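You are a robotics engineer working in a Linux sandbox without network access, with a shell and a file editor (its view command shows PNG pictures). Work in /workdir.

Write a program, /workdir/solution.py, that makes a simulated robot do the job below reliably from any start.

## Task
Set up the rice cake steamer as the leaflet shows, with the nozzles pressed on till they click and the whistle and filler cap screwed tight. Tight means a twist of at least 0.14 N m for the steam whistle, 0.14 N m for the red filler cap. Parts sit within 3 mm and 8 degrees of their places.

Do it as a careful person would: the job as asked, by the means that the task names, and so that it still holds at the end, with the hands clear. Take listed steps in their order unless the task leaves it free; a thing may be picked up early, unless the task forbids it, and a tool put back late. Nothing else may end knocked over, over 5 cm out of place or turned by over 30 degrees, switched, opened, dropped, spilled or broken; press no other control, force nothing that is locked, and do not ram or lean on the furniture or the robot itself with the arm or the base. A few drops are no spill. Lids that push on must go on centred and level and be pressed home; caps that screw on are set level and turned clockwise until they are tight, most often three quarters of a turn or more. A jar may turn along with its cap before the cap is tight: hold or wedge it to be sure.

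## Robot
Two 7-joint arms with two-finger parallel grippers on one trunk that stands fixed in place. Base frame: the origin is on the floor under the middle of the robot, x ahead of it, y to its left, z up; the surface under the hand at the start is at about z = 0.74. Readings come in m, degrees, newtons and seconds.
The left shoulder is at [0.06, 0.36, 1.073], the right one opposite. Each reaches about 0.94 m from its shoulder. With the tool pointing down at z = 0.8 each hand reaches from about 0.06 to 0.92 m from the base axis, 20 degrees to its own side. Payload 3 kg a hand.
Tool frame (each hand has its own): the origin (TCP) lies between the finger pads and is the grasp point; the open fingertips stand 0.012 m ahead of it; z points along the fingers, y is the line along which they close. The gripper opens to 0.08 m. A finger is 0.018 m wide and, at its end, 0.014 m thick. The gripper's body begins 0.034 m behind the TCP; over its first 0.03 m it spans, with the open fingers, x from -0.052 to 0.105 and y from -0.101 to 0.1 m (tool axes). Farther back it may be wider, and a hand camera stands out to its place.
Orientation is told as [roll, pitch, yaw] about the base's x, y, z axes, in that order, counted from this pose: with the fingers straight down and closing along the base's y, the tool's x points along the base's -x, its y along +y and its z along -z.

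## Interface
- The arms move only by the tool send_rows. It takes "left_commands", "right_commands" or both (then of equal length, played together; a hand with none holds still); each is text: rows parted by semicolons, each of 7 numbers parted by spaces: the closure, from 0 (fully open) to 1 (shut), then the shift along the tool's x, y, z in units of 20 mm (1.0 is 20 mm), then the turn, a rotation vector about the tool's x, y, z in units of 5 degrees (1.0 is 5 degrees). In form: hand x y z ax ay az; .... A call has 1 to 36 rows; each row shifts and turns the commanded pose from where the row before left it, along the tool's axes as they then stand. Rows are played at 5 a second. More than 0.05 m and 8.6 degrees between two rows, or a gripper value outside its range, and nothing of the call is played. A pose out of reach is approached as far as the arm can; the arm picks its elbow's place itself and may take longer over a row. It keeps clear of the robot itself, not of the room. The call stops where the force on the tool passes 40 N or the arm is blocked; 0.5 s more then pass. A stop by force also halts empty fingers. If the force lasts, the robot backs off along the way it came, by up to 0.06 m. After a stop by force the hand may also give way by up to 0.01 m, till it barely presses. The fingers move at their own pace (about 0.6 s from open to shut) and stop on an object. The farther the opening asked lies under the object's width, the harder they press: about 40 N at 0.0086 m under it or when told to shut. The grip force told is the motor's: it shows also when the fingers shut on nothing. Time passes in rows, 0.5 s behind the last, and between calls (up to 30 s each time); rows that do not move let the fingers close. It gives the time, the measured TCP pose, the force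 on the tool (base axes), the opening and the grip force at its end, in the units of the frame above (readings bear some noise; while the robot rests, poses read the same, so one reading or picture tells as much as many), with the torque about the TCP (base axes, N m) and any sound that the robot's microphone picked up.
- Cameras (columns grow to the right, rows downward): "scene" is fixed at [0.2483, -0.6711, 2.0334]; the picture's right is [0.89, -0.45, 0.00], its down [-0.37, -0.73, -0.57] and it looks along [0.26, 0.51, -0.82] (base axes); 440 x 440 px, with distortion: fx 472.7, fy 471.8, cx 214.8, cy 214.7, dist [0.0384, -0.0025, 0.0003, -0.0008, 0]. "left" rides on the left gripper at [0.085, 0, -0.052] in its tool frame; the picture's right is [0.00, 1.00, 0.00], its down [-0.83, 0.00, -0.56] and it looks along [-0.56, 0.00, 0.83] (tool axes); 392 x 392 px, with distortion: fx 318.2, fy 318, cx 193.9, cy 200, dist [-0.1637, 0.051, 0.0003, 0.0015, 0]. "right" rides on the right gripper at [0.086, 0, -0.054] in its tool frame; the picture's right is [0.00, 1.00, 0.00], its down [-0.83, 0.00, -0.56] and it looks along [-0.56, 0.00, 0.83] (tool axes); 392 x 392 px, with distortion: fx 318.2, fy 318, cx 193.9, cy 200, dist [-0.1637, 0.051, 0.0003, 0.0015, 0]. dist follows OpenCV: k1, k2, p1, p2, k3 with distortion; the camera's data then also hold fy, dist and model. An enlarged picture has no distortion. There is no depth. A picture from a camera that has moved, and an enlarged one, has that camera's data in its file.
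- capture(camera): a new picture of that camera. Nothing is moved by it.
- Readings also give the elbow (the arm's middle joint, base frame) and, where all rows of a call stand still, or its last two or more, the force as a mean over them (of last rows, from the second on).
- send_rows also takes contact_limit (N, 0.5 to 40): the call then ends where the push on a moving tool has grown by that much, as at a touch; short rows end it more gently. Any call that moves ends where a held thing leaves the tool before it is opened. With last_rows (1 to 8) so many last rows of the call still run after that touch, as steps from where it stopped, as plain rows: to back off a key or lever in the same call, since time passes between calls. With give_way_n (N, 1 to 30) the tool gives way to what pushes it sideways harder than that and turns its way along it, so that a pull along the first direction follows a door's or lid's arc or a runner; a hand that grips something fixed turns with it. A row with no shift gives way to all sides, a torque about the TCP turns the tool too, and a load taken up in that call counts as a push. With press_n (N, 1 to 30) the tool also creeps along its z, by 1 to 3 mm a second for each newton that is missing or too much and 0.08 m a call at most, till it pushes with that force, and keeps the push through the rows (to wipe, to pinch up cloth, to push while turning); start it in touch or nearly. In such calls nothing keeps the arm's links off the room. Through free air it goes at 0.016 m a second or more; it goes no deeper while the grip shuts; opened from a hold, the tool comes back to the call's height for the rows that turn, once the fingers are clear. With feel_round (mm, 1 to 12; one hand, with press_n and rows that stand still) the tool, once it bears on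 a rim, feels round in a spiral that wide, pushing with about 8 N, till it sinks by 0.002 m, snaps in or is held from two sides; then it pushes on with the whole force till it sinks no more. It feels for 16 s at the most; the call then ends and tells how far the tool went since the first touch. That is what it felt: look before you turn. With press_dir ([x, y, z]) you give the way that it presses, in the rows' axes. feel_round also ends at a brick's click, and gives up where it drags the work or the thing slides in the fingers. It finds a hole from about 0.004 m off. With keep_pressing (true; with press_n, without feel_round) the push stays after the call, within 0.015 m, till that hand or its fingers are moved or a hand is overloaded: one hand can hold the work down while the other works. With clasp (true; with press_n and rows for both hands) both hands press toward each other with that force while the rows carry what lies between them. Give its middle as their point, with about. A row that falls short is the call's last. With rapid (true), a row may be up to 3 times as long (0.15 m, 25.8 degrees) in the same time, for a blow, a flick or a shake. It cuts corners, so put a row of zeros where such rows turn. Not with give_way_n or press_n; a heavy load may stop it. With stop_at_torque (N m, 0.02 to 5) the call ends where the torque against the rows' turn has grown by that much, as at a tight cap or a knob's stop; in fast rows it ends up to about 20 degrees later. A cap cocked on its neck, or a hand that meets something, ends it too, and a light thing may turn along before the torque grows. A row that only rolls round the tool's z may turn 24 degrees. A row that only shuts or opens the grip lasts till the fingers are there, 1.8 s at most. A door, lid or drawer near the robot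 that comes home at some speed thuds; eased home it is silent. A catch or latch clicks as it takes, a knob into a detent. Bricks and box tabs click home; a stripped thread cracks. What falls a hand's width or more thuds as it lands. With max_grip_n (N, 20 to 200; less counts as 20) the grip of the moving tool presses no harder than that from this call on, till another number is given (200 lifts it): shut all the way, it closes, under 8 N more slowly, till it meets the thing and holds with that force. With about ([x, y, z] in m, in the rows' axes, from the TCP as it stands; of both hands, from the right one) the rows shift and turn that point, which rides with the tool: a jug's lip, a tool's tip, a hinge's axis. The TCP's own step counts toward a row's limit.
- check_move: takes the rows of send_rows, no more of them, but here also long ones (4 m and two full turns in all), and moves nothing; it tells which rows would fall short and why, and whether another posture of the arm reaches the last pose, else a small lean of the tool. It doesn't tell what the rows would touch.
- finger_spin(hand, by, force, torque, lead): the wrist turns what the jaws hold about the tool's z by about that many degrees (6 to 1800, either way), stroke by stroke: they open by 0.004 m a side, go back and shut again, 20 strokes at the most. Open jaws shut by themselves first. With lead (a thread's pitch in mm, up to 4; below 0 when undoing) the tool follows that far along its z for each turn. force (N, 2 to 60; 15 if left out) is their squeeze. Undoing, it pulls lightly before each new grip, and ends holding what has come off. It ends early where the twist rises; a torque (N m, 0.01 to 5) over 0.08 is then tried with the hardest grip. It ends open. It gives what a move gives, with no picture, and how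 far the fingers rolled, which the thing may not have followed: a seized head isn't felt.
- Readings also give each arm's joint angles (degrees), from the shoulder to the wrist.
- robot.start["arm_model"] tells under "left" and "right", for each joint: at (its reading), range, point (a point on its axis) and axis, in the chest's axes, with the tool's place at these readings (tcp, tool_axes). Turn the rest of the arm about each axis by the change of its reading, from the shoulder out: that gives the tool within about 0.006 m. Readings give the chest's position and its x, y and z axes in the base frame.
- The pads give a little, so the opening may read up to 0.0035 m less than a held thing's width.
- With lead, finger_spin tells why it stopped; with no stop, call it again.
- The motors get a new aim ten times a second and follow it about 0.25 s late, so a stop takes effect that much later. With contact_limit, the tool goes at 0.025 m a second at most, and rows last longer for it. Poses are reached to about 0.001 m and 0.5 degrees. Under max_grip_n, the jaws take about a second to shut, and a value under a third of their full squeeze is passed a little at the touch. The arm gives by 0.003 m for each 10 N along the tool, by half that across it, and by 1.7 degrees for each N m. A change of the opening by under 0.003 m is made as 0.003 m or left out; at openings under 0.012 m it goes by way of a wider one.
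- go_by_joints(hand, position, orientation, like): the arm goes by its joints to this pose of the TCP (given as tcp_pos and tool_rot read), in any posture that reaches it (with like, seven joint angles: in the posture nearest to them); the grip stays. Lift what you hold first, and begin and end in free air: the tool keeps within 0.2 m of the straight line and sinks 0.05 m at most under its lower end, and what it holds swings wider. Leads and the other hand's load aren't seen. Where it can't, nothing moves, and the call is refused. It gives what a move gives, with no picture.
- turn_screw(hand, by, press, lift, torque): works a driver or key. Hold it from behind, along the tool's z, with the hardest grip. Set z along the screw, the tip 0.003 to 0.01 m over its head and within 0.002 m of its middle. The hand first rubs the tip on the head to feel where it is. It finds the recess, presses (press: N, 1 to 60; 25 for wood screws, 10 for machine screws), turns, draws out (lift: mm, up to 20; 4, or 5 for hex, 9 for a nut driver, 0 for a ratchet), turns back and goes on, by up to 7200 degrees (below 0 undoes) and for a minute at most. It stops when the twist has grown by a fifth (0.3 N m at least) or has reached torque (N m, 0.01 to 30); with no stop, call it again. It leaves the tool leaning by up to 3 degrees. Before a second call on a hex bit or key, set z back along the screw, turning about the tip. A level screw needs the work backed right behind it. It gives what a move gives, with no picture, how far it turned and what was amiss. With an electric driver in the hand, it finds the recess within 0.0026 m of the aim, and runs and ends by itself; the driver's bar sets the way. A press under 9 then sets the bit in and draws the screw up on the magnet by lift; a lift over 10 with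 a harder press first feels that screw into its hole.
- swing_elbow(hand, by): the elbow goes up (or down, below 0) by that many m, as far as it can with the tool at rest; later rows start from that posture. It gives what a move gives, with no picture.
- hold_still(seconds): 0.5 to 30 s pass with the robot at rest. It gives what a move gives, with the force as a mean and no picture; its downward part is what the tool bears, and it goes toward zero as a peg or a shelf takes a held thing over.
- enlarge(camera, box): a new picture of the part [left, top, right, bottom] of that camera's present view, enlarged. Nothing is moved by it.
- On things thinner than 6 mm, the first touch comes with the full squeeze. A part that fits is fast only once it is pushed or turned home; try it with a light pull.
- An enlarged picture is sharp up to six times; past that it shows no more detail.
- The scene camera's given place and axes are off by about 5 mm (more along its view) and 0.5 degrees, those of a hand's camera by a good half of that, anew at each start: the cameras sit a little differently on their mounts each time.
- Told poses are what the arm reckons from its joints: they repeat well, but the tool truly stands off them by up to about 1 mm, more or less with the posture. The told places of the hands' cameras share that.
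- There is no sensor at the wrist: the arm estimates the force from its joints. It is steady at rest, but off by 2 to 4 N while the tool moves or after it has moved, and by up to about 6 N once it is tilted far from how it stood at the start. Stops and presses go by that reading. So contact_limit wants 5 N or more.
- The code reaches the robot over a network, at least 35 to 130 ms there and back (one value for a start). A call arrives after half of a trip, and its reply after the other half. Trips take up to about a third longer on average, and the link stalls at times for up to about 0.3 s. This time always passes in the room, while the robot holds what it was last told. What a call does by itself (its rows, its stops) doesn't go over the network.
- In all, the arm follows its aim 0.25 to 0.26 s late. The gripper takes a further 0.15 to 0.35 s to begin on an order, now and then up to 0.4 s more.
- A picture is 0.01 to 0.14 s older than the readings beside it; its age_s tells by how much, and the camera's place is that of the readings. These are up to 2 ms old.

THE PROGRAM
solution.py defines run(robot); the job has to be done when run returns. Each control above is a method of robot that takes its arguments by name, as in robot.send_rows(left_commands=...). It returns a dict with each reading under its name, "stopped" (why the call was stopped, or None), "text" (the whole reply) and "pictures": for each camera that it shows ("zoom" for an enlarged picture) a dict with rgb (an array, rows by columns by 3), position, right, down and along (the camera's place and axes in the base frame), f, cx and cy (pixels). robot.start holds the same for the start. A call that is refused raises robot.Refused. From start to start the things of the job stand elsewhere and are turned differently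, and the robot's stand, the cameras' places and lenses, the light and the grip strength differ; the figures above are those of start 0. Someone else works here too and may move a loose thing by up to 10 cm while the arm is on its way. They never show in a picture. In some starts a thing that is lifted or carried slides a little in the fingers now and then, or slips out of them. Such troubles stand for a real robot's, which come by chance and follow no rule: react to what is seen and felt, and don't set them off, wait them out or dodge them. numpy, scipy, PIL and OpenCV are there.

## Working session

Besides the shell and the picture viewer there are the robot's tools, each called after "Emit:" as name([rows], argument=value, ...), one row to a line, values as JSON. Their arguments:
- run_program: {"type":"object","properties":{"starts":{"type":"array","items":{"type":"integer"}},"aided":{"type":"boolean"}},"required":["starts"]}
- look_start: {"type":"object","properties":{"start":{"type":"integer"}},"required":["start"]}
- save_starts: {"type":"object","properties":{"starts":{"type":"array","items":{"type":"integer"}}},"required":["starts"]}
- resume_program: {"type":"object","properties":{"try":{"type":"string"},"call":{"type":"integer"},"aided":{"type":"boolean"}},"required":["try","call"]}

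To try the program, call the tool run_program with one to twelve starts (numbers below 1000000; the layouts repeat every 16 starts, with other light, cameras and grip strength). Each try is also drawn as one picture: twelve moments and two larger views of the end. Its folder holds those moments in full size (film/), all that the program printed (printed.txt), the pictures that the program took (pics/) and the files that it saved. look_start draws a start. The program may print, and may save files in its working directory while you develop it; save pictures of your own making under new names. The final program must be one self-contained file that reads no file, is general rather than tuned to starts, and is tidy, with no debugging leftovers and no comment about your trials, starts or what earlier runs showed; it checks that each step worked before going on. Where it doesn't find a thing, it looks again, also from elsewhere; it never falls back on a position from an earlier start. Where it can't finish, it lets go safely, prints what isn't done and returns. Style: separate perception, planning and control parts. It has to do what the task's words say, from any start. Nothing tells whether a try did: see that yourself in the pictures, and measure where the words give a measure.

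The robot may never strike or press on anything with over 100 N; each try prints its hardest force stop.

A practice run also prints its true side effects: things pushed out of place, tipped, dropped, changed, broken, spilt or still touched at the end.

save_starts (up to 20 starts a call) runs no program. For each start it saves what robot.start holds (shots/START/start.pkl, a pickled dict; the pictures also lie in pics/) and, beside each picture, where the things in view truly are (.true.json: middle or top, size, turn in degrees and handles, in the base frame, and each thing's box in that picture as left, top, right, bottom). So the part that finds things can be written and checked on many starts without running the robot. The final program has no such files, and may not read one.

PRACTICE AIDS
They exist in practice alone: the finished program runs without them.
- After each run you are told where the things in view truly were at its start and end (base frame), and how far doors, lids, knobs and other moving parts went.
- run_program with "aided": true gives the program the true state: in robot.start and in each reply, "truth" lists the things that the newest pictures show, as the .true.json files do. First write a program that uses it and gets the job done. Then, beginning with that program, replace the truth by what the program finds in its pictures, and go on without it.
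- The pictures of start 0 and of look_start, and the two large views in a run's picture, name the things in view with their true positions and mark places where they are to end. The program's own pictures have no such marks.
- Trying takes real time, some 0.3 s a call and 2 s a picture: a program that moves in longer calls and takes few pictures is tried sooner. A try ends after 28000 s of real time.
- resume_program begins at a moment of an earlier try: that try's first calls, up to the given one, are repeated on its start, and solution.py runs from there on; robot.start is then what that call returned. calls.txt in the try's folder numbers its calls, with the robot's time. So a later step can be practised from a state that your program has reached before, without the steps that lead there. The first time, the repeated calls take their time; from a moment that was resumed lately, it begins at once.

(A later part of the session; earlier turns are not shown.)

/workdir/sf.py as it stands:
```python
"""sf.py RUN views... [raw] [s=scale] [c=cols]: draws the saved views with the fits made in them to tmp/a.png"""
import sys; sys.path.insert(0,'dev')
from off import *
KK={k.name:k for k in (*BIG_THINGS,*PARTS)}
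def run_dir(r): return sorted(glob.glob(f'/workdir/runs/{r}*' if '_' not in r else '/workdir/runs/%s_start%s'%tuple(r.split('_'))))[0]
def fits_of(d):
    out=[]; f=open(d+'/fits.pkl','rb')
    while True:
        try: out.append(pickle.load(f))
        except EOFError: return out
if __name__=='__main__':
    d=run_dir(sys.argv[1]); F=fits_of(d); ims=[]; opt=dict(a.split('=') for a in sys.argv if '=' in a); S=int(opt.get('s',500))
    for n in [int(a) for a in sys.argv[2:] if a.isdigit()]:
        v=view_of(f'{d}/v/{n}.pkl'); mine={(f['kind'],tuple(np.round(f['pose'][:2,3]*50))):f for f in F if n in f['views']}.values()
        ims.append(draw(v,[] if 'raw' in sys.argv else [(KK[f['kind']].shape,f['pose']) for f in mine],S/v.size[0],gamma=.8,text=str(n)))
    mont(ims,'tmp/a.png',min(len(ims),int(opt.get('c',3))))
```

Emit:
run_program(starts=[64,65,66,67,68,69,70,71])

```text
start 64: the program ran to its end; ended at 861 s after 588 calls; force stops 0; side effects: none; picture: runs/027_start64/film.png
truly, at the start (base frame, m): steamer boiler middle [0.535, 0.176, 0.782], turned -2.0 degrees; steamer lid middle [0.755, 0.415, 0.76], turned -90.0 degrees; cake strainer middle [0.495, -0.131, 0.748], turned -65.0 degrees; bamboo mould middle [0.811, -0.265, 0.776], turned -147.0 degrees; cake strainer middle [0.592, -0.286, 0.748], turned 9.0 degrees; bamboo mould middle [0.456, -0.299, 0.776], turned -53.0 degrees; cake strainer middle [0.591, 0.013, 0.748], turned -149.0 degrees; bamboo mould middle [0.442, -0.379, 0.776], turned -153.0 degrees; cake strainer middle [0.59, -0.338, 0.748], turned 70.0 degrees; bamboo mould middle [0.743, -0.235, 0.776], turned -5.0 degrees; cake pusher middle [0.653, -0.283, 0.803], turned -93.0 degrees; steam nozzle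 middle [0.572, 0.414, 0.749], turned -160.0 degrees; steam nozzle middle [0.783, 0.63, 0.749], turned 122.0 degrees; steam nozzle middle [0.641, 0.516, 0.749], turned 113.0 degrees; steam nozzle middle [0.499, 0.581, 0.749], turned -122.0 degrees; steam whistle middle [0.75, -0.132, 0.75], turned 114.0 degrees
truly, at the end (base frame, m): steamer boiler middle [0.535, 0.176, 0.782], turned -2.0 degrees; steamer lid middle [0.535, 0.176, 0.837], turned 178.0 degrees; bamboo mould middle [0.566, 0.206, 0.868], turned 150.0 degrees; cake strainer middle [0.446, 0.212, 0.848], turned 126.0 degrees; bamboo mould middle [0.506, 0.208, 0.868], turned 51.0 degrees; cake strainer middle [0.566, 0.207, 0.848], turned -166.0 degrees; bamboo mould middle [0.445, 0.211, 0.868], turned -51.0 degrees; cake strainer middle [0.506, 0.209, 0.848], turned 173.0 degrees; bamboo mould middle [0.625, 0.205, 0.868], turned 131.0 degrees; cake pusher middle [0.425, 0.144, 0.887], turned 162.0 degrees; steam nozzle middle [0.566, 0.207, 0.837], turned -25.0 degrees; steam nozzle middle [0.626, 0.205, 0.838], turned -161.0 degrees; steam nozzle middle [0.506, 0.209, 0.837], turned 56.0 degrees; steam whistle middle [0.479, 0.144, 0.858], turned -64.0 degrees; red filler cap middle [0.624, 0.14, 0.835], turned 18.0 degrees
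The steamer is set up.

start 65: the program ran to its end; ended at 1536 s after 1218 calls; force stops 0; side effects: none; picture: runs/027_start65/film.png
truly, at the start (base frame, m): steamer boiler middle [0.731, 0.186, 0.782], turned -70.0 degrees; steamer lid middle [0.841, 0.576, 0.76], turned -177.0 degrees; cake strainer middle [0.871, -0.134, 0.748], turned 83.0 degrees; bamboo mould middle [0.432, 0.071, 0.776], turned -131.0 degrees; cake strainer middle [0.66, -0.066, 0.748], turned 6.0 degrees; bamboo mould middle [0.556, -0.219, 0.776], turned -159.0 degrees; cake strainer middle [0.525, 0.07, 0.748], turned -53.0 degrees; bamboo mould middle [0.647, -0.172, 0.776], turned -170.0 degrees; cake strainer middle [0.791, -0.209, 0.748], turned -134.0 degrees; bamboo mould middle [0.85, -0.057, 0.776], turned -145.0 degrees; cake pusher middle [0.718, -0.254, 0.803], turned -92.0 degrees; steam nozzle middle [0.863, 0.398, 0.749], turned 77.0 degrees; steam nozzle middle [0.48, 0.365, 0.749], turned 165.0 degrees; steam nozzle middle [0.514, 0.266, 0.749], turned -172.0 degrees; steam nozzle middle [0.537, 0.536, 0.749], turned 14.0 degrees; steam whistle middle [0.577, -0.103, 0.75], turned -47.0 degrees
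truly, at the end (base frame, m): steamer boiler middle [0.713, 0.202, 0.782], turned -72.0 degrees; steamer lid middle [0.712, 0.203, 0.837], turned 108.0 degrees; cake strainer middle [0.715, 0.298, 0.848], turned -73.0 degrees; bamboo mould middle [0.769, 0.128, 0.868], turned -83.0 degrees; bamboo mould middle [0.733, 0.241, 0.868], turned -147.0 degrees; cake strainer middle [0.769, 0.128, 0.848], turned -35.0 degrees; bamboo mould middle [0.751, 0.184, 0.868], turned -153.0 degrees; bamboo mould middle [0.896, 0.023, 0.759], turned -178.0 degrees; cake pusher middle [0.645, 0.295, 0.887], turned -118.0 degrees; steam nozzle middle [0.715, 0.298, 0.837], turned 78.0 degrees; steam nozzle middle [0.733, 0.241, 0.837], turned 107.0 degrees; steam nozzle middle [0.752, 0.184, 0.837], turned -169.0 degrees; steam nozzle middle [0.77, 0.127, 0.837], turned -58.0 degrees; steam whistle middle [0.663, 0.245, 0.858], turned -82.0 degrees; red filler cap middle [0.708, 0.107, 0.835], turned 96.0 degrees
Trouble with the mould: the left arm did not get through (stopped in row 11 (left hand): the held thing left the tool; the commanded pose is now the measured one).
Trouble with the mould: no hand can get at the mould.
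Trouble with the mould: no hand can get at the mould.
Trouble with the mould: no hand can get at the mould.
Trouble with the mould: no hand can get at the mould.
Trouble with the mould: no hand can get at the mould.
Not done: mould 4 (no hand can get at the mould).

start 66: the program ran to its end; ended at 978 s after 588 calls; force stops 0; side effects: none; picture: runs/027_start66/film.png
truly, at the start (base frame, m): steamer boiler middle [0.585, 0.186, 0.782], turned 92.0 degrees; steamer lid middle [0.699, 0.574, 0.76], turned 149.0 degrees; cake strainer middle [0.839, -0.309, 0.748], turned -36.0 degrees; bamboo mould middle [0.75, 0.043, 0.776], turned -86.0 degrees; cake strainer middle [0.565, -0.228, 0.748], turned -171.0 degrees; bamboo mould middle [0.715, -0.31, 0.776], turned -92.0 degrees; cake strainer middle [0.73, 0.099, 0.748], turned 30.0 degrees; bamboo mould middle [0.397, 0.044, 0.776], turned 115.0 degrees; cake strainer middle [0.488, -0.07, 0.748], turned 27.0 degrees; bamboo mould middle [0.915, -0.277, 0.776], turned -28.0 degrees; cake pusher middle [0.608, -0.23, 0.803], turned -83.0 degrees; steam nozzle middle [0.344, 0.247, 0.749], turned -27.0 degrees; steam nozzle middle [0.718, 0.295, 0.749], turned 27.0 degrees; steam nozzle middle [0.498, 0.387, 0.749], turned 84.0 degrees; steam nozzle middle [0.436, 0.252, 0.749], turned 39.0 degrees; steam whistle middle [0.66, -0.145, 0.75], turned -47.0 degrees
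truly, at the end (base frame, m): steamer boiler middle [0.585, 0.186, 0.782], turned 92.0 degrees; steamer lid middle [0.584, 0.185, 0.837], turned 92.0 degrees; bamboo mould middle [0.616, 0.155, 0.868], turned 28.0 degrees; bamboo mould middle [0.618, 0.097, 0.868], turned 77.0 degrees; cake strainer middle [0.614, 0.216, 0.848], turned -171.0 degrees; bamboo mould middle [0.614, 0.215, 0.868], turned -152.0 degrees; cake strainer middle [0.618, 0.097, 0.848], turned -47.0 degrees; bamboo mould middle [0.613, 0.277, 0.868], turned 33.0 degrees; cake pusher middle [0.544, 0.293, 0.887], turned 123.0 degrees; steam nozzle middle [0.615, 0.216, 0.837], turned 177.0 degrees; steam nozzle middle [0.613, 0.276, 0.837], turned 105.0 degrees; steam nozzle middle [0.617, 0.157, 0.837], turned -154.0 degrees; steam whistle middle [0.548, 0.239, 0.858], turned 178.0 degrees; red filler cap middle [0.554, 0.094, 0.835], turned -115.0 degrees
The steamer is set up.

start 67: the program ran to its end; ended at 947 s after 595 calls; force stops 0; side effects: none; picture: runs/027_start67/film.png
truly, at the start (base frame, m): steamer boiler middle [0.55, 0.242, 0.782], turned 31.0 degrees; steamer lid middle [0.724, 0.599, 0.76], turned 86.0 degrees; cake strainer middle [0.52, -0.096, 0.748], turned -62.0 degrees; bamboo mould middle [0.596, 0.044, 0.776], turned -151.0 degrees; cake strainer middle [0.618, -0.105, 0.748], turned -72.0 degrees; bamboo mould middle [0.463, -0.032, 0.776], turned -175.0 degrees; cake strainer middle [0.786, -0.25, 0.748], turned 77.0 degrees; bamboo mould middle [0.564, -0.212, 0.776], turned 109.0 degrees; cake strainer middle [0.508, 0.072, 0.748], turned -117.0 degrees; bamboo mould middle [0.717, -0.341, 0.776], turned -26.0 degrees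; cake pusher middle [0.67, -0.215, 0.803], turned -90.0 degrees; steam nozzle middle [0.583, 0.449, 0.749], turned 164.0 degrees; steam nozzle middle [0.464, 0.56, 0.749], turned -134.0 degrees; steam nozzle middle [0.505, 0.457, 0.749], turned 23.0 degrees; steam nozzle middle [0.549, 0.534, 0.749], turned 74.0 degrees; steam whistle middle [0.817, 0.094, 0.75], turned 97.0 degrees
truly, at the end (base frame, m): steamer boiler middle [0.547, 0.242, 0.782], turned 30.0 degrees; steamer lid middle [0.548, 0.242, 0.837], turned -150.0 degrees; bamboo mould middle [0.611, 0.314, 0.868], turned -154.0 degrees; bamboo mould middle [0.558, 0.283, 0.868], turned -158.0 degrees; bamboo mould middle [0.455, 0.224, 0.868], turned -58.0 degrees; cake strainer middle [0.454, 0.225, 0.848], turned -178.0 degrees; bamboo mould middle [0.507, 0.254, 0.868], turned 62.0 degrees; cake pusher middle [0.472, 0.156, 0.887], turned -84.0 degrees; steam nozzle middle [0.61, 0.314, 0.837], turned -61.0 degrees; steam nozzle middle [0.454, 0.225, 0.837], turned 16.0 degrees; steam nozzle middle [0.506, 0.255, 0.837], turned 69.0 degrees; steam nozzle middle [0.558, 0.284, 0.838], turned 118.0 degrees; steam whistle middle [0.517, 0.185, 0.858], turned -60.0 degrees; red filler cap middle [0.642, 0.258, 0.835], turned -86.0 degrees
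The steamer is set up.

start 68: the program ran to its end; ended at 1011 s after 675 calls; force stops 0; side effects: none; picture: runs/027_start68/film.png
truly, at the start (base frame, m): steamer boiler middle [0.519, -0.042, 0.782], turned 158.0 degrees; steamer lid middle [0.845, 0.401, 0.76], turned -65.0 degrees; cake strainer middle [0.628, -0.512, 0.748], turned -72.0 degrees; bamboo mould middle [0.753, -0.116, 0.776], turned -172.0 degrees; cake strainer middle [0.731, -0.424, 0.748], turned -89.0 degrees; bamboo mould middle [0.554, -0.41, 0.776], turned -59.0 degrees; cake strainer middle [0.853, -0.298, 0.748], turned -95.0 degrees; bamboo mould middle [0.762, -0.479, 0.776], turned -153.0 degrees; cake strainer middle [0.746, -0.202, 0.748], turned 6.0 degrees; bamboo mould middle [0.531, -0.274, 0.776], turned -80.0 degrees; cake pusher middle [0.654, -0.408, 0.803], turned -94.0 degrees; steam nozzle middle [0.797, 0.023, 0.749], turned -29.0 degrees; steam nozzle middle [0.67, 0.226, 0.749], turned -175.0 degrees; steam nozzle middle [0.591, 0.421, 0.749], turned -9.0 degrees; steam nozzle middle [0.41, 0.291, 0.749], turned 46.0 degrees; steam whistle middle [0.465, -0.192, 0.75], turned -177.0 degrees
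truly, at the end (base frame, m): steamer boiler middle [0.519, -0.042, 0.782], turned 158.0 degrees; steamer lid middle [0.518, -0.042, 0.837], turned -23.0 degrees; bamboo mould middle [0.477, -0.059, 0.868], turned -72.0 degrees; bamboo mould middle [0.533, -0.081, 0.868], turned -20.0 degrees; bamboo mould middle [0.422, -0.037, 0.868], turned -37.0 degrees; bamboo mould middle [0.588, -0.105, 0.868], turned -66.0 degrees; cake pusher middle [0.631, -0.05, 0.887], turned -173.0 degrees; steam nozzle middle [0.589, -0.106, 0.838], turned -37.0 degrees; steam nozzle middle [0.423, -0.037, 0.837], turned 103.0 degrees; steam nozzle middle [0.478, -0.06, 0.837], turned 40.0 degrees; steam nozzle middle [0.534, -0.083, 0.837], turned 38.0 degrees; red filler cap middle [0.448, 0.023, 0.835], turned -82.0 degrees
Trouble with the strainer: the strainer is not where it was.
The steamer is set up.

start 69: the program ran to its end; ended at 982 s after 653 calls; force stops 0; side effects: none; picture: runs/027_start69/film.png
truly, at the start (base frame, m): steamer boiler middle [0.608, 0.193, 0.782], turned -77.0 degrees; steamer lid middle [0.721, 0.623, 0.76], turned 108.0 degrees; cake strainer middle [0.732, -0.146, 0.748], turned -102.0 degrees; bamboo mould middle [0.804, -0.17, 0.776], turned -165.0 degrees; cake strainer middle [0.48, 0.104, 0.748], turned 89.0 degrees; bamboo mould middle [0.4, -0.048, 0.776], turned 171.0 degrees; cake strainer middle [0.745, 0.107, 0.748], turned 118.0 degrees; bamboo mould middle [0.605, -0.074, 0.776], turned -177.0 degrees; cake strainer middle [0.629, -0.243, 0.748], turned 33.0 degrees; bamboo mould middle [0.595, -0.018, 0.776], turned -177.0 degrees; cake pusher middle [0.67, -0.215, 0.803], turned -90.0 degrees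; steam nozzle middle [0.707, 0.409, 0.749], turned 28.0 degrees; steam nozzle middle [0.425, 0.179, 0.749], turned -116.0 degrees; steam nozzle middle [0.564, 0.617, 0.749], turned -116.0 degrees; steam nozzle middle [0.543, 0.44, 0.749], turned -30.0 degrees; steam whistle middle [0.745, 0.181, 0.75], turned 169.0 degrees
truly, at the end (base frame, m): steamer boiler middle [0.608, 0.193, 0.782], turned -77.0 degrees; steamer lid middle [0.608, 0.194, 0.837], turned 103.0 degrees; bamboo mould middle [0.618, 0.289, 0.868], turned -103.0 degrees; cake strainer middle [0.659, 0.114, 0.848], turned -154.0 degrees; bamboo mould middle [0.631, 0.231, 0.868], turned -161.0 degrees; bamboo mould middle [0.646, 0.172, 0.868], turned 171.0 degrees; bamboo mould middle [0.66, 0.113, 0.868], turned -138.0 degrees; cake pusher middle [0.549, 0.291, 0.887], turned -154.0 degrees; steam nozzle middle [0.66, 0.114, 0.837], turned -19.0 degrees; steam nozzle middle [0.619, 0.289, 0.837], turned 4.0 degrees; steam nozzle middle [0.646, 0.172, 0.838], turned -42.0 degrees; steam nozzle middle [0.632, 0.23, 0.837], turned 59.0 degrees; steam whistle middle [0.562, 0.24, 0.858], turned 87.0 degrees; red filler cap middle [0.597, 0.099, 0.835], turned 70.0 degrees
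Trouble with the whistle: the fingers did not shut on the whistle as they should.
The steamer is set up.

start 70: the program ran to its end; ended at 976 s after 654 calls; force stops 0; side effects: none; picture: runs/027_start70/film.png
truly, at the start (base frame, m): steamer boiler middle [0.497, 0.022, 0.782], turned -2.0 degrees; steamer lid middle [0.763, 0.305, 0.76], turned -88.0 degrees; cake strainer middle [0.763, -0.184, 0.749], turned -143.0 degrees; bamboo mould middle [0.529, -0.188, 0.776], turned -25.0 degrees; cake strainer middle [0.536, -0.334, 0.748], turned 163.0 degrees; bamboo mould middle [0.576, -0.269, 0.776], turned -172.0 degrees; cake strainer middle [0.534, -0.387, 0.748], turned 80.0 degrees; bamboo mould middle [0.541, -0.116, 0.776], turned -167.0 degrees; cake strainer middle [0.718, -0.412, 0.748], turned 174.0 degrees; bamboo mould middle [0.53, -0.473, 0.776], turned 17.0 degrees; cake pusher middle [0.67, -0.365, 0.803], turned -90.0 degrees; steam nozzle middle [0.765, 0.089, 0.749], turned 7.0 degrees; steam nozzle middle [0.606, 0.239, 0.749], turned -16.0 degrees; steam nozzle middle [0.453, 0.214, 0.749], turned 3.0 degrees; steam nozzle middle [0.58, 0.497, 0.749], turned -63.0 degrees; steam whistle middle [0.787, -0.244, 0.75], turned 161.0 degrees
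truly, at the end (base frame, m): steamer boiler middle [0.497, 0.022, 0.782], turned -2.0 degrees; steamer lid middle [0.498, 0.021, 0.837], turned 178.0 degrees; bamboo mould middle [0.469, 0.054, 0.868], turned 32.0 degrees; bamboo mould middle [0.529, 0.052, 0.868], turned -147.0 degrees; bamboo mould middle [0.588, 0.051, 0.868], turned 175.0 degrees; bamboo mould middle [0.409, 0.056, 0.868], turned 73.0 degrees; cake pusher middle [0.388, -0.011, 0.887], turned -62.0 degrees; steam nozzle middle [0.469, 0.054, 0.837], turned -11.0 degrees; steam nozzle middle [0.589, 0.05, 0.837], turned 43.0 degrees; steam nozzle middle [0.409, 0.056, 0.837], turned -56.0 degrees; steam nozzle middle [0.529, 0.052, 0.837], turned -139.0 degrees; steam whistle middle [0.441, -0.011, 0.858], turned -77.0 degrees; red filler cap middle [0.586, -0.015, 0.835], turned 149.0 degrees
Trouble with the nozzle: the nozzle is not where it was.
The steamer is set up.

start 71: the program ran to its end; ended at 933 s after 596 calls; force stops 0; side effects: none; picture: runs/027_start71/film.png
truly, at the start (base frame, m): steamer boiler middle [0.637, 0.097, 0.782], turned -87.0 degrees; steamer lid middle [0.816, 0.493, 0.76], turned -164.0 degrees; cake strainer middle [0.802, 0.09, 0.748], turned 72.0 degrees; bamboo mould middle [0.742, -0.127, 0.776], turned 166.0 degrees; cake strainer middle [0.476, -0.284, 0.748], turned 153.0 degrees; bamboo mould middle [0.399, 0.01, 0.776], turned 178.0 degrees; cake strainer middle [0.75, -0.058, 0.748], turned 129.0 degrees; bamboo mould middle [0.473, -0.033, 0.776], turned 96.0 degrees; cake strainer middle [0.622, -0.414, 0.748], turned 67.0 degrees; bamboo mould middle [0.553, -0.347, 0.776], turned 87.0 degrees; cake pusher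 middle [0.673, -0.351, 0.803], turned -89.0 degrees; steam nozzle middle [0.519, 0.154, 0.749], turned -78.0 degrees; steam nozzle middle [0.51, 0.606, 0.749], turned 103.0 degrees; steam nozzle middle [0.511, 0.342, 0.749], turned 54.0 degrees; steam nozzle middle [0.689, 0.305, 0.749], turned -94.0 degrees; steam whistle middle [0.498, 0.082, 0.75], turned 120.0 degrees
truly, at the end (base frame, m): steamer boiler middle [0.637, 0.096, 0.782], turned -87.0 degrees; steamer lid middle [0.636, 0.097, 0.837], turned -87.0 degrees; cake strainer middle [0.608, 0.005, 0.848], turned 105.0 degrees; bamboo mould middle [0.601, 0.125, 0.868], turned -57.0 degrees; bamboo mould middle [0.604, 0.065, 0.868], turned -164.0 degrees; bamboo mould middle [0.598, 0.186, 0.868], turned 129.0 degrees; cake pusher middle [0.678, -0.008, 0.887], turned 123.0 degrees; steam nozzle middle [0.609, 0.005, 0.837], turned 10.0 degrees; steam nozzle middle [0.606, 0.065, 0.838], turned 131.0 degrees; steam nozzle middle [0.599, 0.185, 0.837], turned -58.0 degrees; steam whistle middle [0.673, 0.044, 0.858], turned -72.0 degrees; red filler cap middle [0.663, 0.189, 0.835], turned 171.0 degrees
The steamer is set up.
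```

```bash
cd /workdir && ls && ls runs 2>/dev/null | tail -20; wc -l src/*.py; cat lg.sh; cat endv.py
```

```text
both.sh
build.py
data
dev
e1.py
e2.py
e3.py
ed.py
endv.py
final.py
fits.pkl
lg.sh
log.txt
mont.py
pics
runs
seg.sh
sf.py
shots
sm.py
solution.py
src
st.py
start0
sv.py
t1.py
t10.py
t11.py
t12.py
t13.py
t14.py
t15.py
t16.py
t17.py
t18.py
t19.py
t2.py
t20.py
t21.py
t22.py
t23.py
t24.py
t25.py
t26.py
t27.py
t28.py
t29.py
t3.py
t30.py
t31.py
t32.py
t33.py
t4.py
t5.py
t6.py
t7.py
t8.py
t9.py
tdrop.py
tdrop2.py
tfind.py
tmap.py
tmp
tplan.py
truth.py
tsurv.py
v
022_start56
022_start57
022_start58
022_start60
022_start61
022_start63
022_start75
022_start78
023_start60
024_start60
025_start60
026_start60
027_start64
027_start65
027_start66
027_start67
027_start68
027_start69
027_start70
027_start71
    83 src/00_head.py
   106 src/10_shape.py
   171 src/12_kinds.py
   202 src/20_view.py
   105 src/25_locate.py
   294 src/30_find.py
   123 src/35_scene.py
   155 src/40_reach.py
   330 src/42_plan.py
   148 src/50_arm.py
   337 src/55_work.py
   116 src/60_job.py
  2170 total
# lg.sh RUN [pattern] [width]: the notable lines of each try's log
DEF='TROUBLE|GONE|REVERSED|REVIEW|leant|Traceback|REFUSED|INSERT.*False|STOP:[^r t]|STOP:row [0-9]+: [^t]|STOP:row [0-9]+: th|reach|thud|crack|SURVEY.*\[.[a-z]'
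for d in runs/$1*; do echo "== $d $(grep -c . $d/log.txt) $(grep 'STATE' $d/log.txt | tail -1) $(grep RSS $d/log.txt)"; grep -E "${2:-$DEF}" $d/log.txt | sed "s,; the commanded pose is now the measured one,,; s,did not get where it was sent,NOGO," | uniq | head -${N:-14} | cut -c1-${3:-220}; done
"""endv.py RUN: the last view of the whole steamer in each try (traced runs)"""
from sf import *
import re
ims=[]
for d in sorted(glob.glob('runs/'+sys.argv[1]+'*')):
    n=re.findall(r'locate lid \[(\d+)\]',open(d+'/log.txt').read())[-1]
    v=view_of(f'{d}/v/{n}.pkl'); ims.append(draw(v,[],400/v.size[0],text=d[5:]))
mont(ims,'tmp/a.png',4)
```

```bash
cd /workdir && cat src/00_head.py src/35_scene.py src/40_reach.py
```

```text
"""Sets up the rice cake steamer as its leaflet shows.

The order is: lid on the boiler, filler cap, whistle, four nozzles, four strainers, four moulds, pusher.

The file has five parts: models (what the things look like), perception (where they are), planning
(how a hand can take and set them), control (moving the arms) and the job that ties these together.
Poses are 4 x 4 matrices in the base frame, lengths are metres and angles degrees unless noted.
"""
import collections
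import contextlib
import functools
import itertools
from dataclasses import dataclass, replace

import cv2
import numpy as np
from scipy.ndimage import find_objects, maximum_filter1d
from scipy.spatial.transform import Rotation

MM = 0.001
X, Y, Z = np.eye(3)


def shift(x=0.0, y=0.0, z=0.0):
    pose = np.eye(4)
    pose[:3, 3] = x, y, z
    return pose


def turn(axis, degrees):
    pose = np.eye(4)
    pose[:3, :3] = cv2.Rodrigues(np.radians(degrees) * np.asarray(axis, float))[0]
    return pose


def inverse(pose):
    return np.linalg.inv(pose)


def transform(pose, points):
    return np.asarray(points) @ pose[:3, :3].T + pose[:3, 3]


def length(vectors):
    return np.linalg.norm(vectors, axis=-1)


def unit(vectors):
    return vectors / np.maximum(length(vectors), 1e-12)[..., None]


def heading(vector):
    return np.degrees(np.arctan2(vector[1], vector[0]))


def angle_between(a, b):
    return np.degrees(np.arccos(np.clip(np.dot(unit(a), unit(b)), -1, 1)))


def tilt_of(pose):
    return angle_between(pose[:3, 2], Z)


def wrap(degrees):
    return (degrees + 180) % 360 - 180


def nudged(pose, change):
    """The pose shifted by change[:3] and turned about its own origin by the rotation vector change[3:]."""
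    result = pose.copy()
    result[:3, :3] = Rotation.from_rotvec(change[3:]).as_matrix() @ pose[:3, :3]
    result[:3, 3] += change[:3]
    return result


def difference(pose, start):
    """The change that nudges start onto pose."""
    spin = Rotation.from_matrix(pose[:3, :3] @ start[:3, :3].T).as_rotvec()
    return np.r_[pose[:3, 3] - start[:3, 3], spin]


def disc(radius):
    return cv2.getStructuringElement(cv2.MORPH_ELLIPSE, (2 * int(radius) + 1,) * 2)
class Scene:
    """What is known of the table and of the things on it."""

    def __init__(self):
        self.table = None
        self.things = []
        self.mounted = {}       # (kind, seat): the thing that sits there
        self.fast = set()       # those of them that need no more pressing or screwing
        self.first_seen = {}    # kind: where its middle was

    def the(self, kind):
        return next((thing for thing in self.things if thing.kind is kind), None)

    def steamer(self):
        return [self.the(BOILER), *self.mounted.values()]

    def loose(self, *kinds):
        return [thing for thing in self.things if thing.kind in kinds and thing not in self.steamer()]

    def place(self, kind, seat):
        return self.the(BOILER if kind is LID else LID).pose @ shift(*np.multiply(seat, MM))

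    def bearer(self, kind, seat):
        """The thing that a part goes onto."""
        nozzle = self.mounted.get((NOZZLE, (*seat[:2], FOOT)))
        return self.the(BOILER) if kind is LID else nozzle or self.the(LID)

    def ready(self, kind, seat):
        """Whether all that lies under the seat is in place."""
        under = [step for step in STEPS[:STEPS.index((kind, seat))] if step[0] is LID or step[1][:2] == seat[:2]]
        return all(map(self.done, under))

    def covered(self, kind, seat):
        return any(step in self.mounted and step[1][:2] == seat[:2] for step in STEPS[STEPS.index((kind, seat)) + 1:])

    def done(self, step):
        return self.mounted.get(step) in self.fast

    def mount(self, thing, seat, fast):
        self.mounted[thing.kind, seat] = thing
        self.things += [thing] * (thing not in self.things)
        self.fast = self.fast | {thing} if fast else self.fast - {thing}

    def levelled(self, pose):
        """The pose of a lid that is down in the boiler, at the place of this one."""
        return shift(*pose[:2, 3], self.place(*STEPS[0])[2, 3]) @ turn(Z, heading(pose[:3, 0]))

    def note_lid(self, pose):
        """Notes the pose of the mounted lid, and whether it is still down or rides on the boiler's rim."""
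        lid, level = self.the(LID), self.levelled(pose)
        down = transform(pose - level, LID.shape.corners)[:, 2].max() < 0.6 * SKIRT * MM
        self.move(lid, pose)
        lid.pose = level if down else pose
        self.mount(lid, *LID.seats, down)

    def topmost(self, thing):
        """The loose part that lies on the thing, or else the thing itself."""
        return next((other for other in self.loose(*PARTS)
                     if other.bottom > thing.bottom + 5 * MM and gap(other, [thing.body]) < 5 * MM), thing)

    def move(self, thing, pose):
        """Notes a thing's new pose. What belongs to the steamer slides as one."""
        if thing not in self.steamer():
            thing.pose = pose
            return
        spin = turn(Z, heading(pose[:3, 0]) - heading(thing.pose[:3, 0]))
        change = shift(*pose[:2, 3]) @ spin @ shift(*-thing.pose[:2, 3])
        for each in self.steamer():
            each.pose = change @ each.pose

    def glimpse(self, thing, pose):
        """Notes a pose that was seen from afar: not its height, and for the steamer only a clear change."""
        if thing.bottom < TABLE_Z + 3 * MM:
            pose = shift(z=TABLE_Z - Thing(thing.kind, pose).bottom) @ pose
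        else:
            pose = shift(z=thing.pose[2, 3] - pose[2, 3]) @ pose
        if thing not in self.mounted.values():
            thing.pose = pose
        elif length(transform(pose - thing.pose, thing.kind.shape.corners)[:, :2]).max() > 5 * MM:
            self.move(thing, pose)

    def missing(self):
        return [kind for kind in (*BIG_THINGS, *PARTS)
                if sum(thing.kind is kind for thing in self.things) < max(len(kind.seats), 1)]

    def survey(self, views):
        """Finds all things anew in views of the whole table."""
        self.table = find_table(views) if self.table is None else self.table
        if self.table is None:
            return
        found = self.find_steamer(views) if self.mounted else []
        for kind in 2 * BIG_THINGS:     # twice, as each shows more clearly once its neighbours are known
            if not any(thing.kind is kind for thing in found):
                rests = LID_RESTS if kind is LID else [np.eye(4)]
                found += filter(None, [find_big(kind, views, self.table, bodies(found), rests)])
        boiler, self.things = self.the(BOILER), found
        if boiler and not self.the(BOILER) and self.the(LID) and self.the(LID).bottom > TABLE_Z + 0.05:
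            found.append(boiler)        # hidden under the lid
        self.things = found + PartFinder(views, self.table, found).find()
        for thing in self.things:
            self.glimpse(thing, thing.pose)
            self.first_seen.setdefault(thing.kind, thing.middle)

    def find_steamer(self, views):
        lid = self.the(LID)
        fit = locate(lid, views, bodies(self.steamer(), lid))
        seen = fit if fit.support > 0.5 else find_big(LID, views, self.table, [], [shift(z=LID.seats[0][2] * MM)])
        if seen:
            self.glimpse(lid, seen.pose)
        return self.steamer()

    def refresh(self, view):
        """Corrects the places of the things in a near view. Gives those that are not where they were."""
        gone = []
        for thing in [self.the(LID), *self.loose(RACK, *PARTS)] + [self.the(BOILER)] * (not self.mounted):
            others = bodies(self.things, thing)
            if Trace(*thing.body, view, others).share > 0.7:
                fit = locate(thing, [view], others)
                if fit.support > 0.35:
                    self.glimpse(thing, fit.pose)
                else:
                    gone.append(thing)
        return gone
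# ======================================================================================================
# Planning
# ======================================================================================================

class Chain:
    """The kinematics of one arm."""
    EASY_POSTURE = np.array([0, 20, 0, 115, 0, 45, 0.0])

    def __init__(self, start, side):
        model = start['arm_model'][side]
        chest, tool = shift(*start['chest position']), shift(*model['tcp'])
        chest[:3, :3], tool[:3, :3] = np.transpose(start['chest axes']), np.transpose(model['tool_axes'])
        self.tool = chest @ tool
        self.points = transform(chest, model['point'])
        self.axes = unit(np.array(model['axis']) @ chest[:3, :3].T)
        self.zero = np.array(model['at'])
        self.low, self.high = np.transpose(model['range'])
        self.shoulder = self.points[0]
        self.sense = -np.sign(self.axes[0, 2])
        self.other_hand = next(pose[:2, 3] for other, pose in PARKED.items() if other != side)

    def forward(self, angles):
        """For rows of joint angles: the tool's poses, and the joints' places and axes."""
        frames = np.tile(np.eye(4), (len(angles), 1, 1))
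        step, points, axes = frames.copy(), [], []
        for point, axis, angle in zip(self.points, self.axes, np.radians(angles - self.zero).T):
            points.append(frames[:, :3, :3] @ point + frames[:, :3, 3])
            axes.append(frames[:, :3, :3] @ axis)
            step[:, :3, :3] = Rotation.from_rotvec(angle[:, None] * axis).as_matrix()
            step[:, :3, 3] = point - step[:, :3, :3] @ point
            frames = frames @ step
        return frames @ self.tool, np.stack(points, 1), np.stack(axes, 1)

    def lean_and_yaw(self, pose):
        """The tool's lean from straight down (a rotation vector), and its yaw within the wrist's travel."""
        lean = unit(np.cross(-Z, pose[:3, 2])) * np.radians(angle_between(-Z, pose[:3, 2]))
        yaw = heading(-Rotation.from_rotvec(-lean).apply(pose[:3, 0]))
        middle = heading(pose[:3, 3] - self.shoulder) + self.sense * (self.low[6] + self.high[6]) / 2
        return lean, middle + wrap(yaw - middle)

    def postures(self, poses):
        """For each pose: the joint angles that reach it with the elbow up (nan if none do), and the middles of the
        balls that then cover the wrist and the forearm, which bulges toward the other arm."""
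        easy = np.tile(self.EASY_POSTURE, (len(poses), 1))
        for row, pose in zip(easy, poses):
            bearing = heading(pose[:3, 3] - self.shoulder)
            row[[0, 6]] = self.sense * np.array([-bearing, self.lean_and_yaw(pose)[1] - bearing])
        angles = easy.copy()
        for _ in range(18):
            tools, points, axes = self.forward(angles)
            spin = Rotation.from_matrix(poses[:, :3, :3] @ tools[:, :3, :3].transpose(0, 2, 1)).as_rotvec()
            error = np.c_[poses[:, :3, 3] - tools[:, :3, 3], 0.3 * spin]
            slopes = np.concatenate([np.cross(axes, tools[:, None, :3, 3] - points), 0.3 * axes], 2)
            normal = slopes.transpose(0, 2, 1) @ slopes + (1e-4 + 0.02 * length(error))[:, None, None] * np.eye(6)
            step = np.degrees(slopes @ np.linalg.solve(normal, error[..., None]))[..., 0]
            angles += step / np.maximum(1, np.abs(step).max(1, keepdims=True) / 25)
        angles[length(error) > 0.5 * MM] = np.nan
        elbow, wrist, bulge = points[:, 3], points[:, 4], -0.075 * self.sense * axes[:, 5]
        balls = [wrist + share * (elbow - wrist) + out * bulge for share in (0, 0.15, 0.3, 0.5) for out in (0, 1)]
        balls.append((wrist + tools[:, :3, 3] - 0.207 * tools[:, :3, 2]) / 2)
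        return angles, np.stack(balls, 1)

    def between(self, start, end, step=0.045, turn_step=8.0):
        """Poses along a straight line, turning the way round that the wrist can follow."""
        (lean0, yaw0), (lean1, yaw1) = self.lean_and_yaw(start), self.lean_and_yaw(end)
        turned = abs(yaw1 - yaw0) + np.degrees(length(lean1 - lean0))
        count = 1 + int(max(length(end[:3, 3] - start[:3, 3]) / step, turned / turn_step))
        return [nudged(turn(Z, yaw0 + s * (yaw1 - yaw0)) @ FINGERS_DOWN,
                       np.r_[start[:3, 3] + s * (end[:3, 3] - start[:3, 3]), lean0 + s * (lean1 - lean0)])
                for s in np.arange(1, count + 1) / count]


class Relief:
    """The heights of all that stands on the table. What lies over them can be reached from straight above."""
    CORNER, CELLS = np.array([-0.1, -1.0]), (1400, 2100)
    MARGINS = (1, 2, 4, 7, 12)      # mm of room to the side, as the cells are 1 mm wide

    def __init__(self, table, things):
        heights = np.full(self.CELLS, 1000, np.int16)
        cv2.fillConvexPoly(heights, self.polygon(table), 0)
        cv2.polylines(heights, [self.polygon(table)], True, 0, 260)
        heights[:int((table[:, 0].min() - self.CORNER[0]) / MM)] = 0
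        hulls = [transform(thing.pose, hull) for thing in things for hull in thing.kind.shape.hulls]
        for hull in sorted(hulls, key=lambda hull: hull[:, 2].max()):
            cv2.fillConvexPoly(heights, self.polygon(hull), round((hull[:, 2].max() - TABLE_Z) / MM))
        self.table = table
        self.layers = [cv2.dilate(heights, disc(margin)) for margin in self.MARGINS]

    def polygon(self, points):
        return cv2.convexHull(np.int32(np.rint((points[:, :2] - self.CORNER) / MM))[:, ::-1].copy())

    def height_over(self, points, layer=-1):
        cells = np.clip(np.rint((points[..., :2] - self.CORNER) / MM).astype(int), 0, np.subtract(self.CELLS, 1))
        return points[..., 2] - TABLE_Z - MM * self.layers[layer][cells[..., 0], cells[..., 1]]

    def room(self, points):
        """How many mm the points could go to any side without meeting something."""
        for layer in reversed(range(len(self.MARGINS))):
            points = points[self.height_over(points, layer) < 0]
            if not len(points):
                return self.MARGINS[layer]
        return 0

    def free_spots(self, chains, radius, count=5):
        """The best places on the table for a thing of that radius: roomy ones that both arms reach with ease."""
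        free = np.uint8(self.layers[0][::10, ::10] == 0)
        free &= cv2.fillConvexPoly(np.zeros_like(free), self.polygon(self.table) // 10, 1)
        room = cv2.distanceTransform(free, cv2.DIST_L2, 5) * 10 * MM
        places = self.CORNER + np.stack(np.indices(room.shape), -1) * 10 * MM
        arms = sum(np.abs(length(places - chain.shoulder[:2]) - 0.53) < 0.2 for chain in chains)
        worth = (np.minimum(room, radius + 0.1) + 0.1 * places[..., 0] + 0.08 * arms) * (arms > 0) * (room > 0.04)
        spots = []
        while len(spots) < count and worth.max() > 0:
            spots.append(places.reshape(-1, 2)[worth.argmax()])
            worth[length(places - spots[-1]) < 0.08] = 0
        return spots


@functools.lru_cache(maxsize=32)
def hand_points(opening):
    return np.vstack([Shape(boxes=finger_boxes(opening)).surface(3 * MM), GRIPPER_BODY.surface(9 * MM)])


def arm_points(balls):
    return np.vstack(balls[:, None] + WRIST_BALL)


def pose_costs(chains, relief, poses, openings):
    """How awkward it is for each arm (rows) to bring its hand down to each pose (columns); inf where it can't."""
    costs = np.full((len(chains), len(poses)), np.inf)
    rooms = [relief.room(transform(pose, points[::16])) and relief.room(transform(pose, points))
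             for pose, points in zip(poses, map(hand_points, np.broadcast_to(openings, len(poses))))]
    clear = np.flatnonzero(rooms)
    for row, chain in zip(costs, chains) if len(clear) else ():
        for i, angles, balls in zip(clear, *chain.postures(np.array(poses)[clear])):
            spare = min(np.min(angles - chain.low), np.min(chain.high - angles), angles[3] - 25)
            lean = angle_between(poses[i][:3, 2], -Z)
            apart = length(np.vstack([balls, poses[i][:3, 3]])[:, :2] - chain.other_hand).min()
            if spare > 12 and balls[0, 0] > 0.18 and lean < 76 and apart > 0.22:
                room = min(rooms[i], relief.room(arm_points(balls)))
                row[i] = 12 / room + 25 / spare + lean / 12 if room else np.inf
    return costs


def route(chain, relief, start, end, points, step=0.045):
    """Tool poses up from the start, over all that is between and down to the end, for a tool with these points."""
    across = [start, *chain.between(start, end, step / 3.1, 2.6)]
    needed = [pose[2, 3] + 0.025 - relief.height_over(np.vstack([transform(pose, points), arm_points(balls)])).min()
              for pose, balls in zip(across, chain.postures(np.array(across))[1])]
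    needed = np.minimum(needed, TABLE_Z + 0.45)
    needed = np.maximum(maximum_filter1d(needed, 11, mode='nearest'), [pose[2, 3] for pose in across])
    heights = np.minimum(np.maximum.accumulate(needed), np.maximum.accumulate(needed[::-1])[::-1])
    raised = [shift(z=height - pose[2, 3]) @ pose for pose, height in zip(across, heights)]
    stops = [start, *raised[:-1:3], raised[-1], end]
    return [pose for a, b in zip(stops, stops[1:]) if not np.allclose(a, b) for pose in chain.between(a, b, step)]
```

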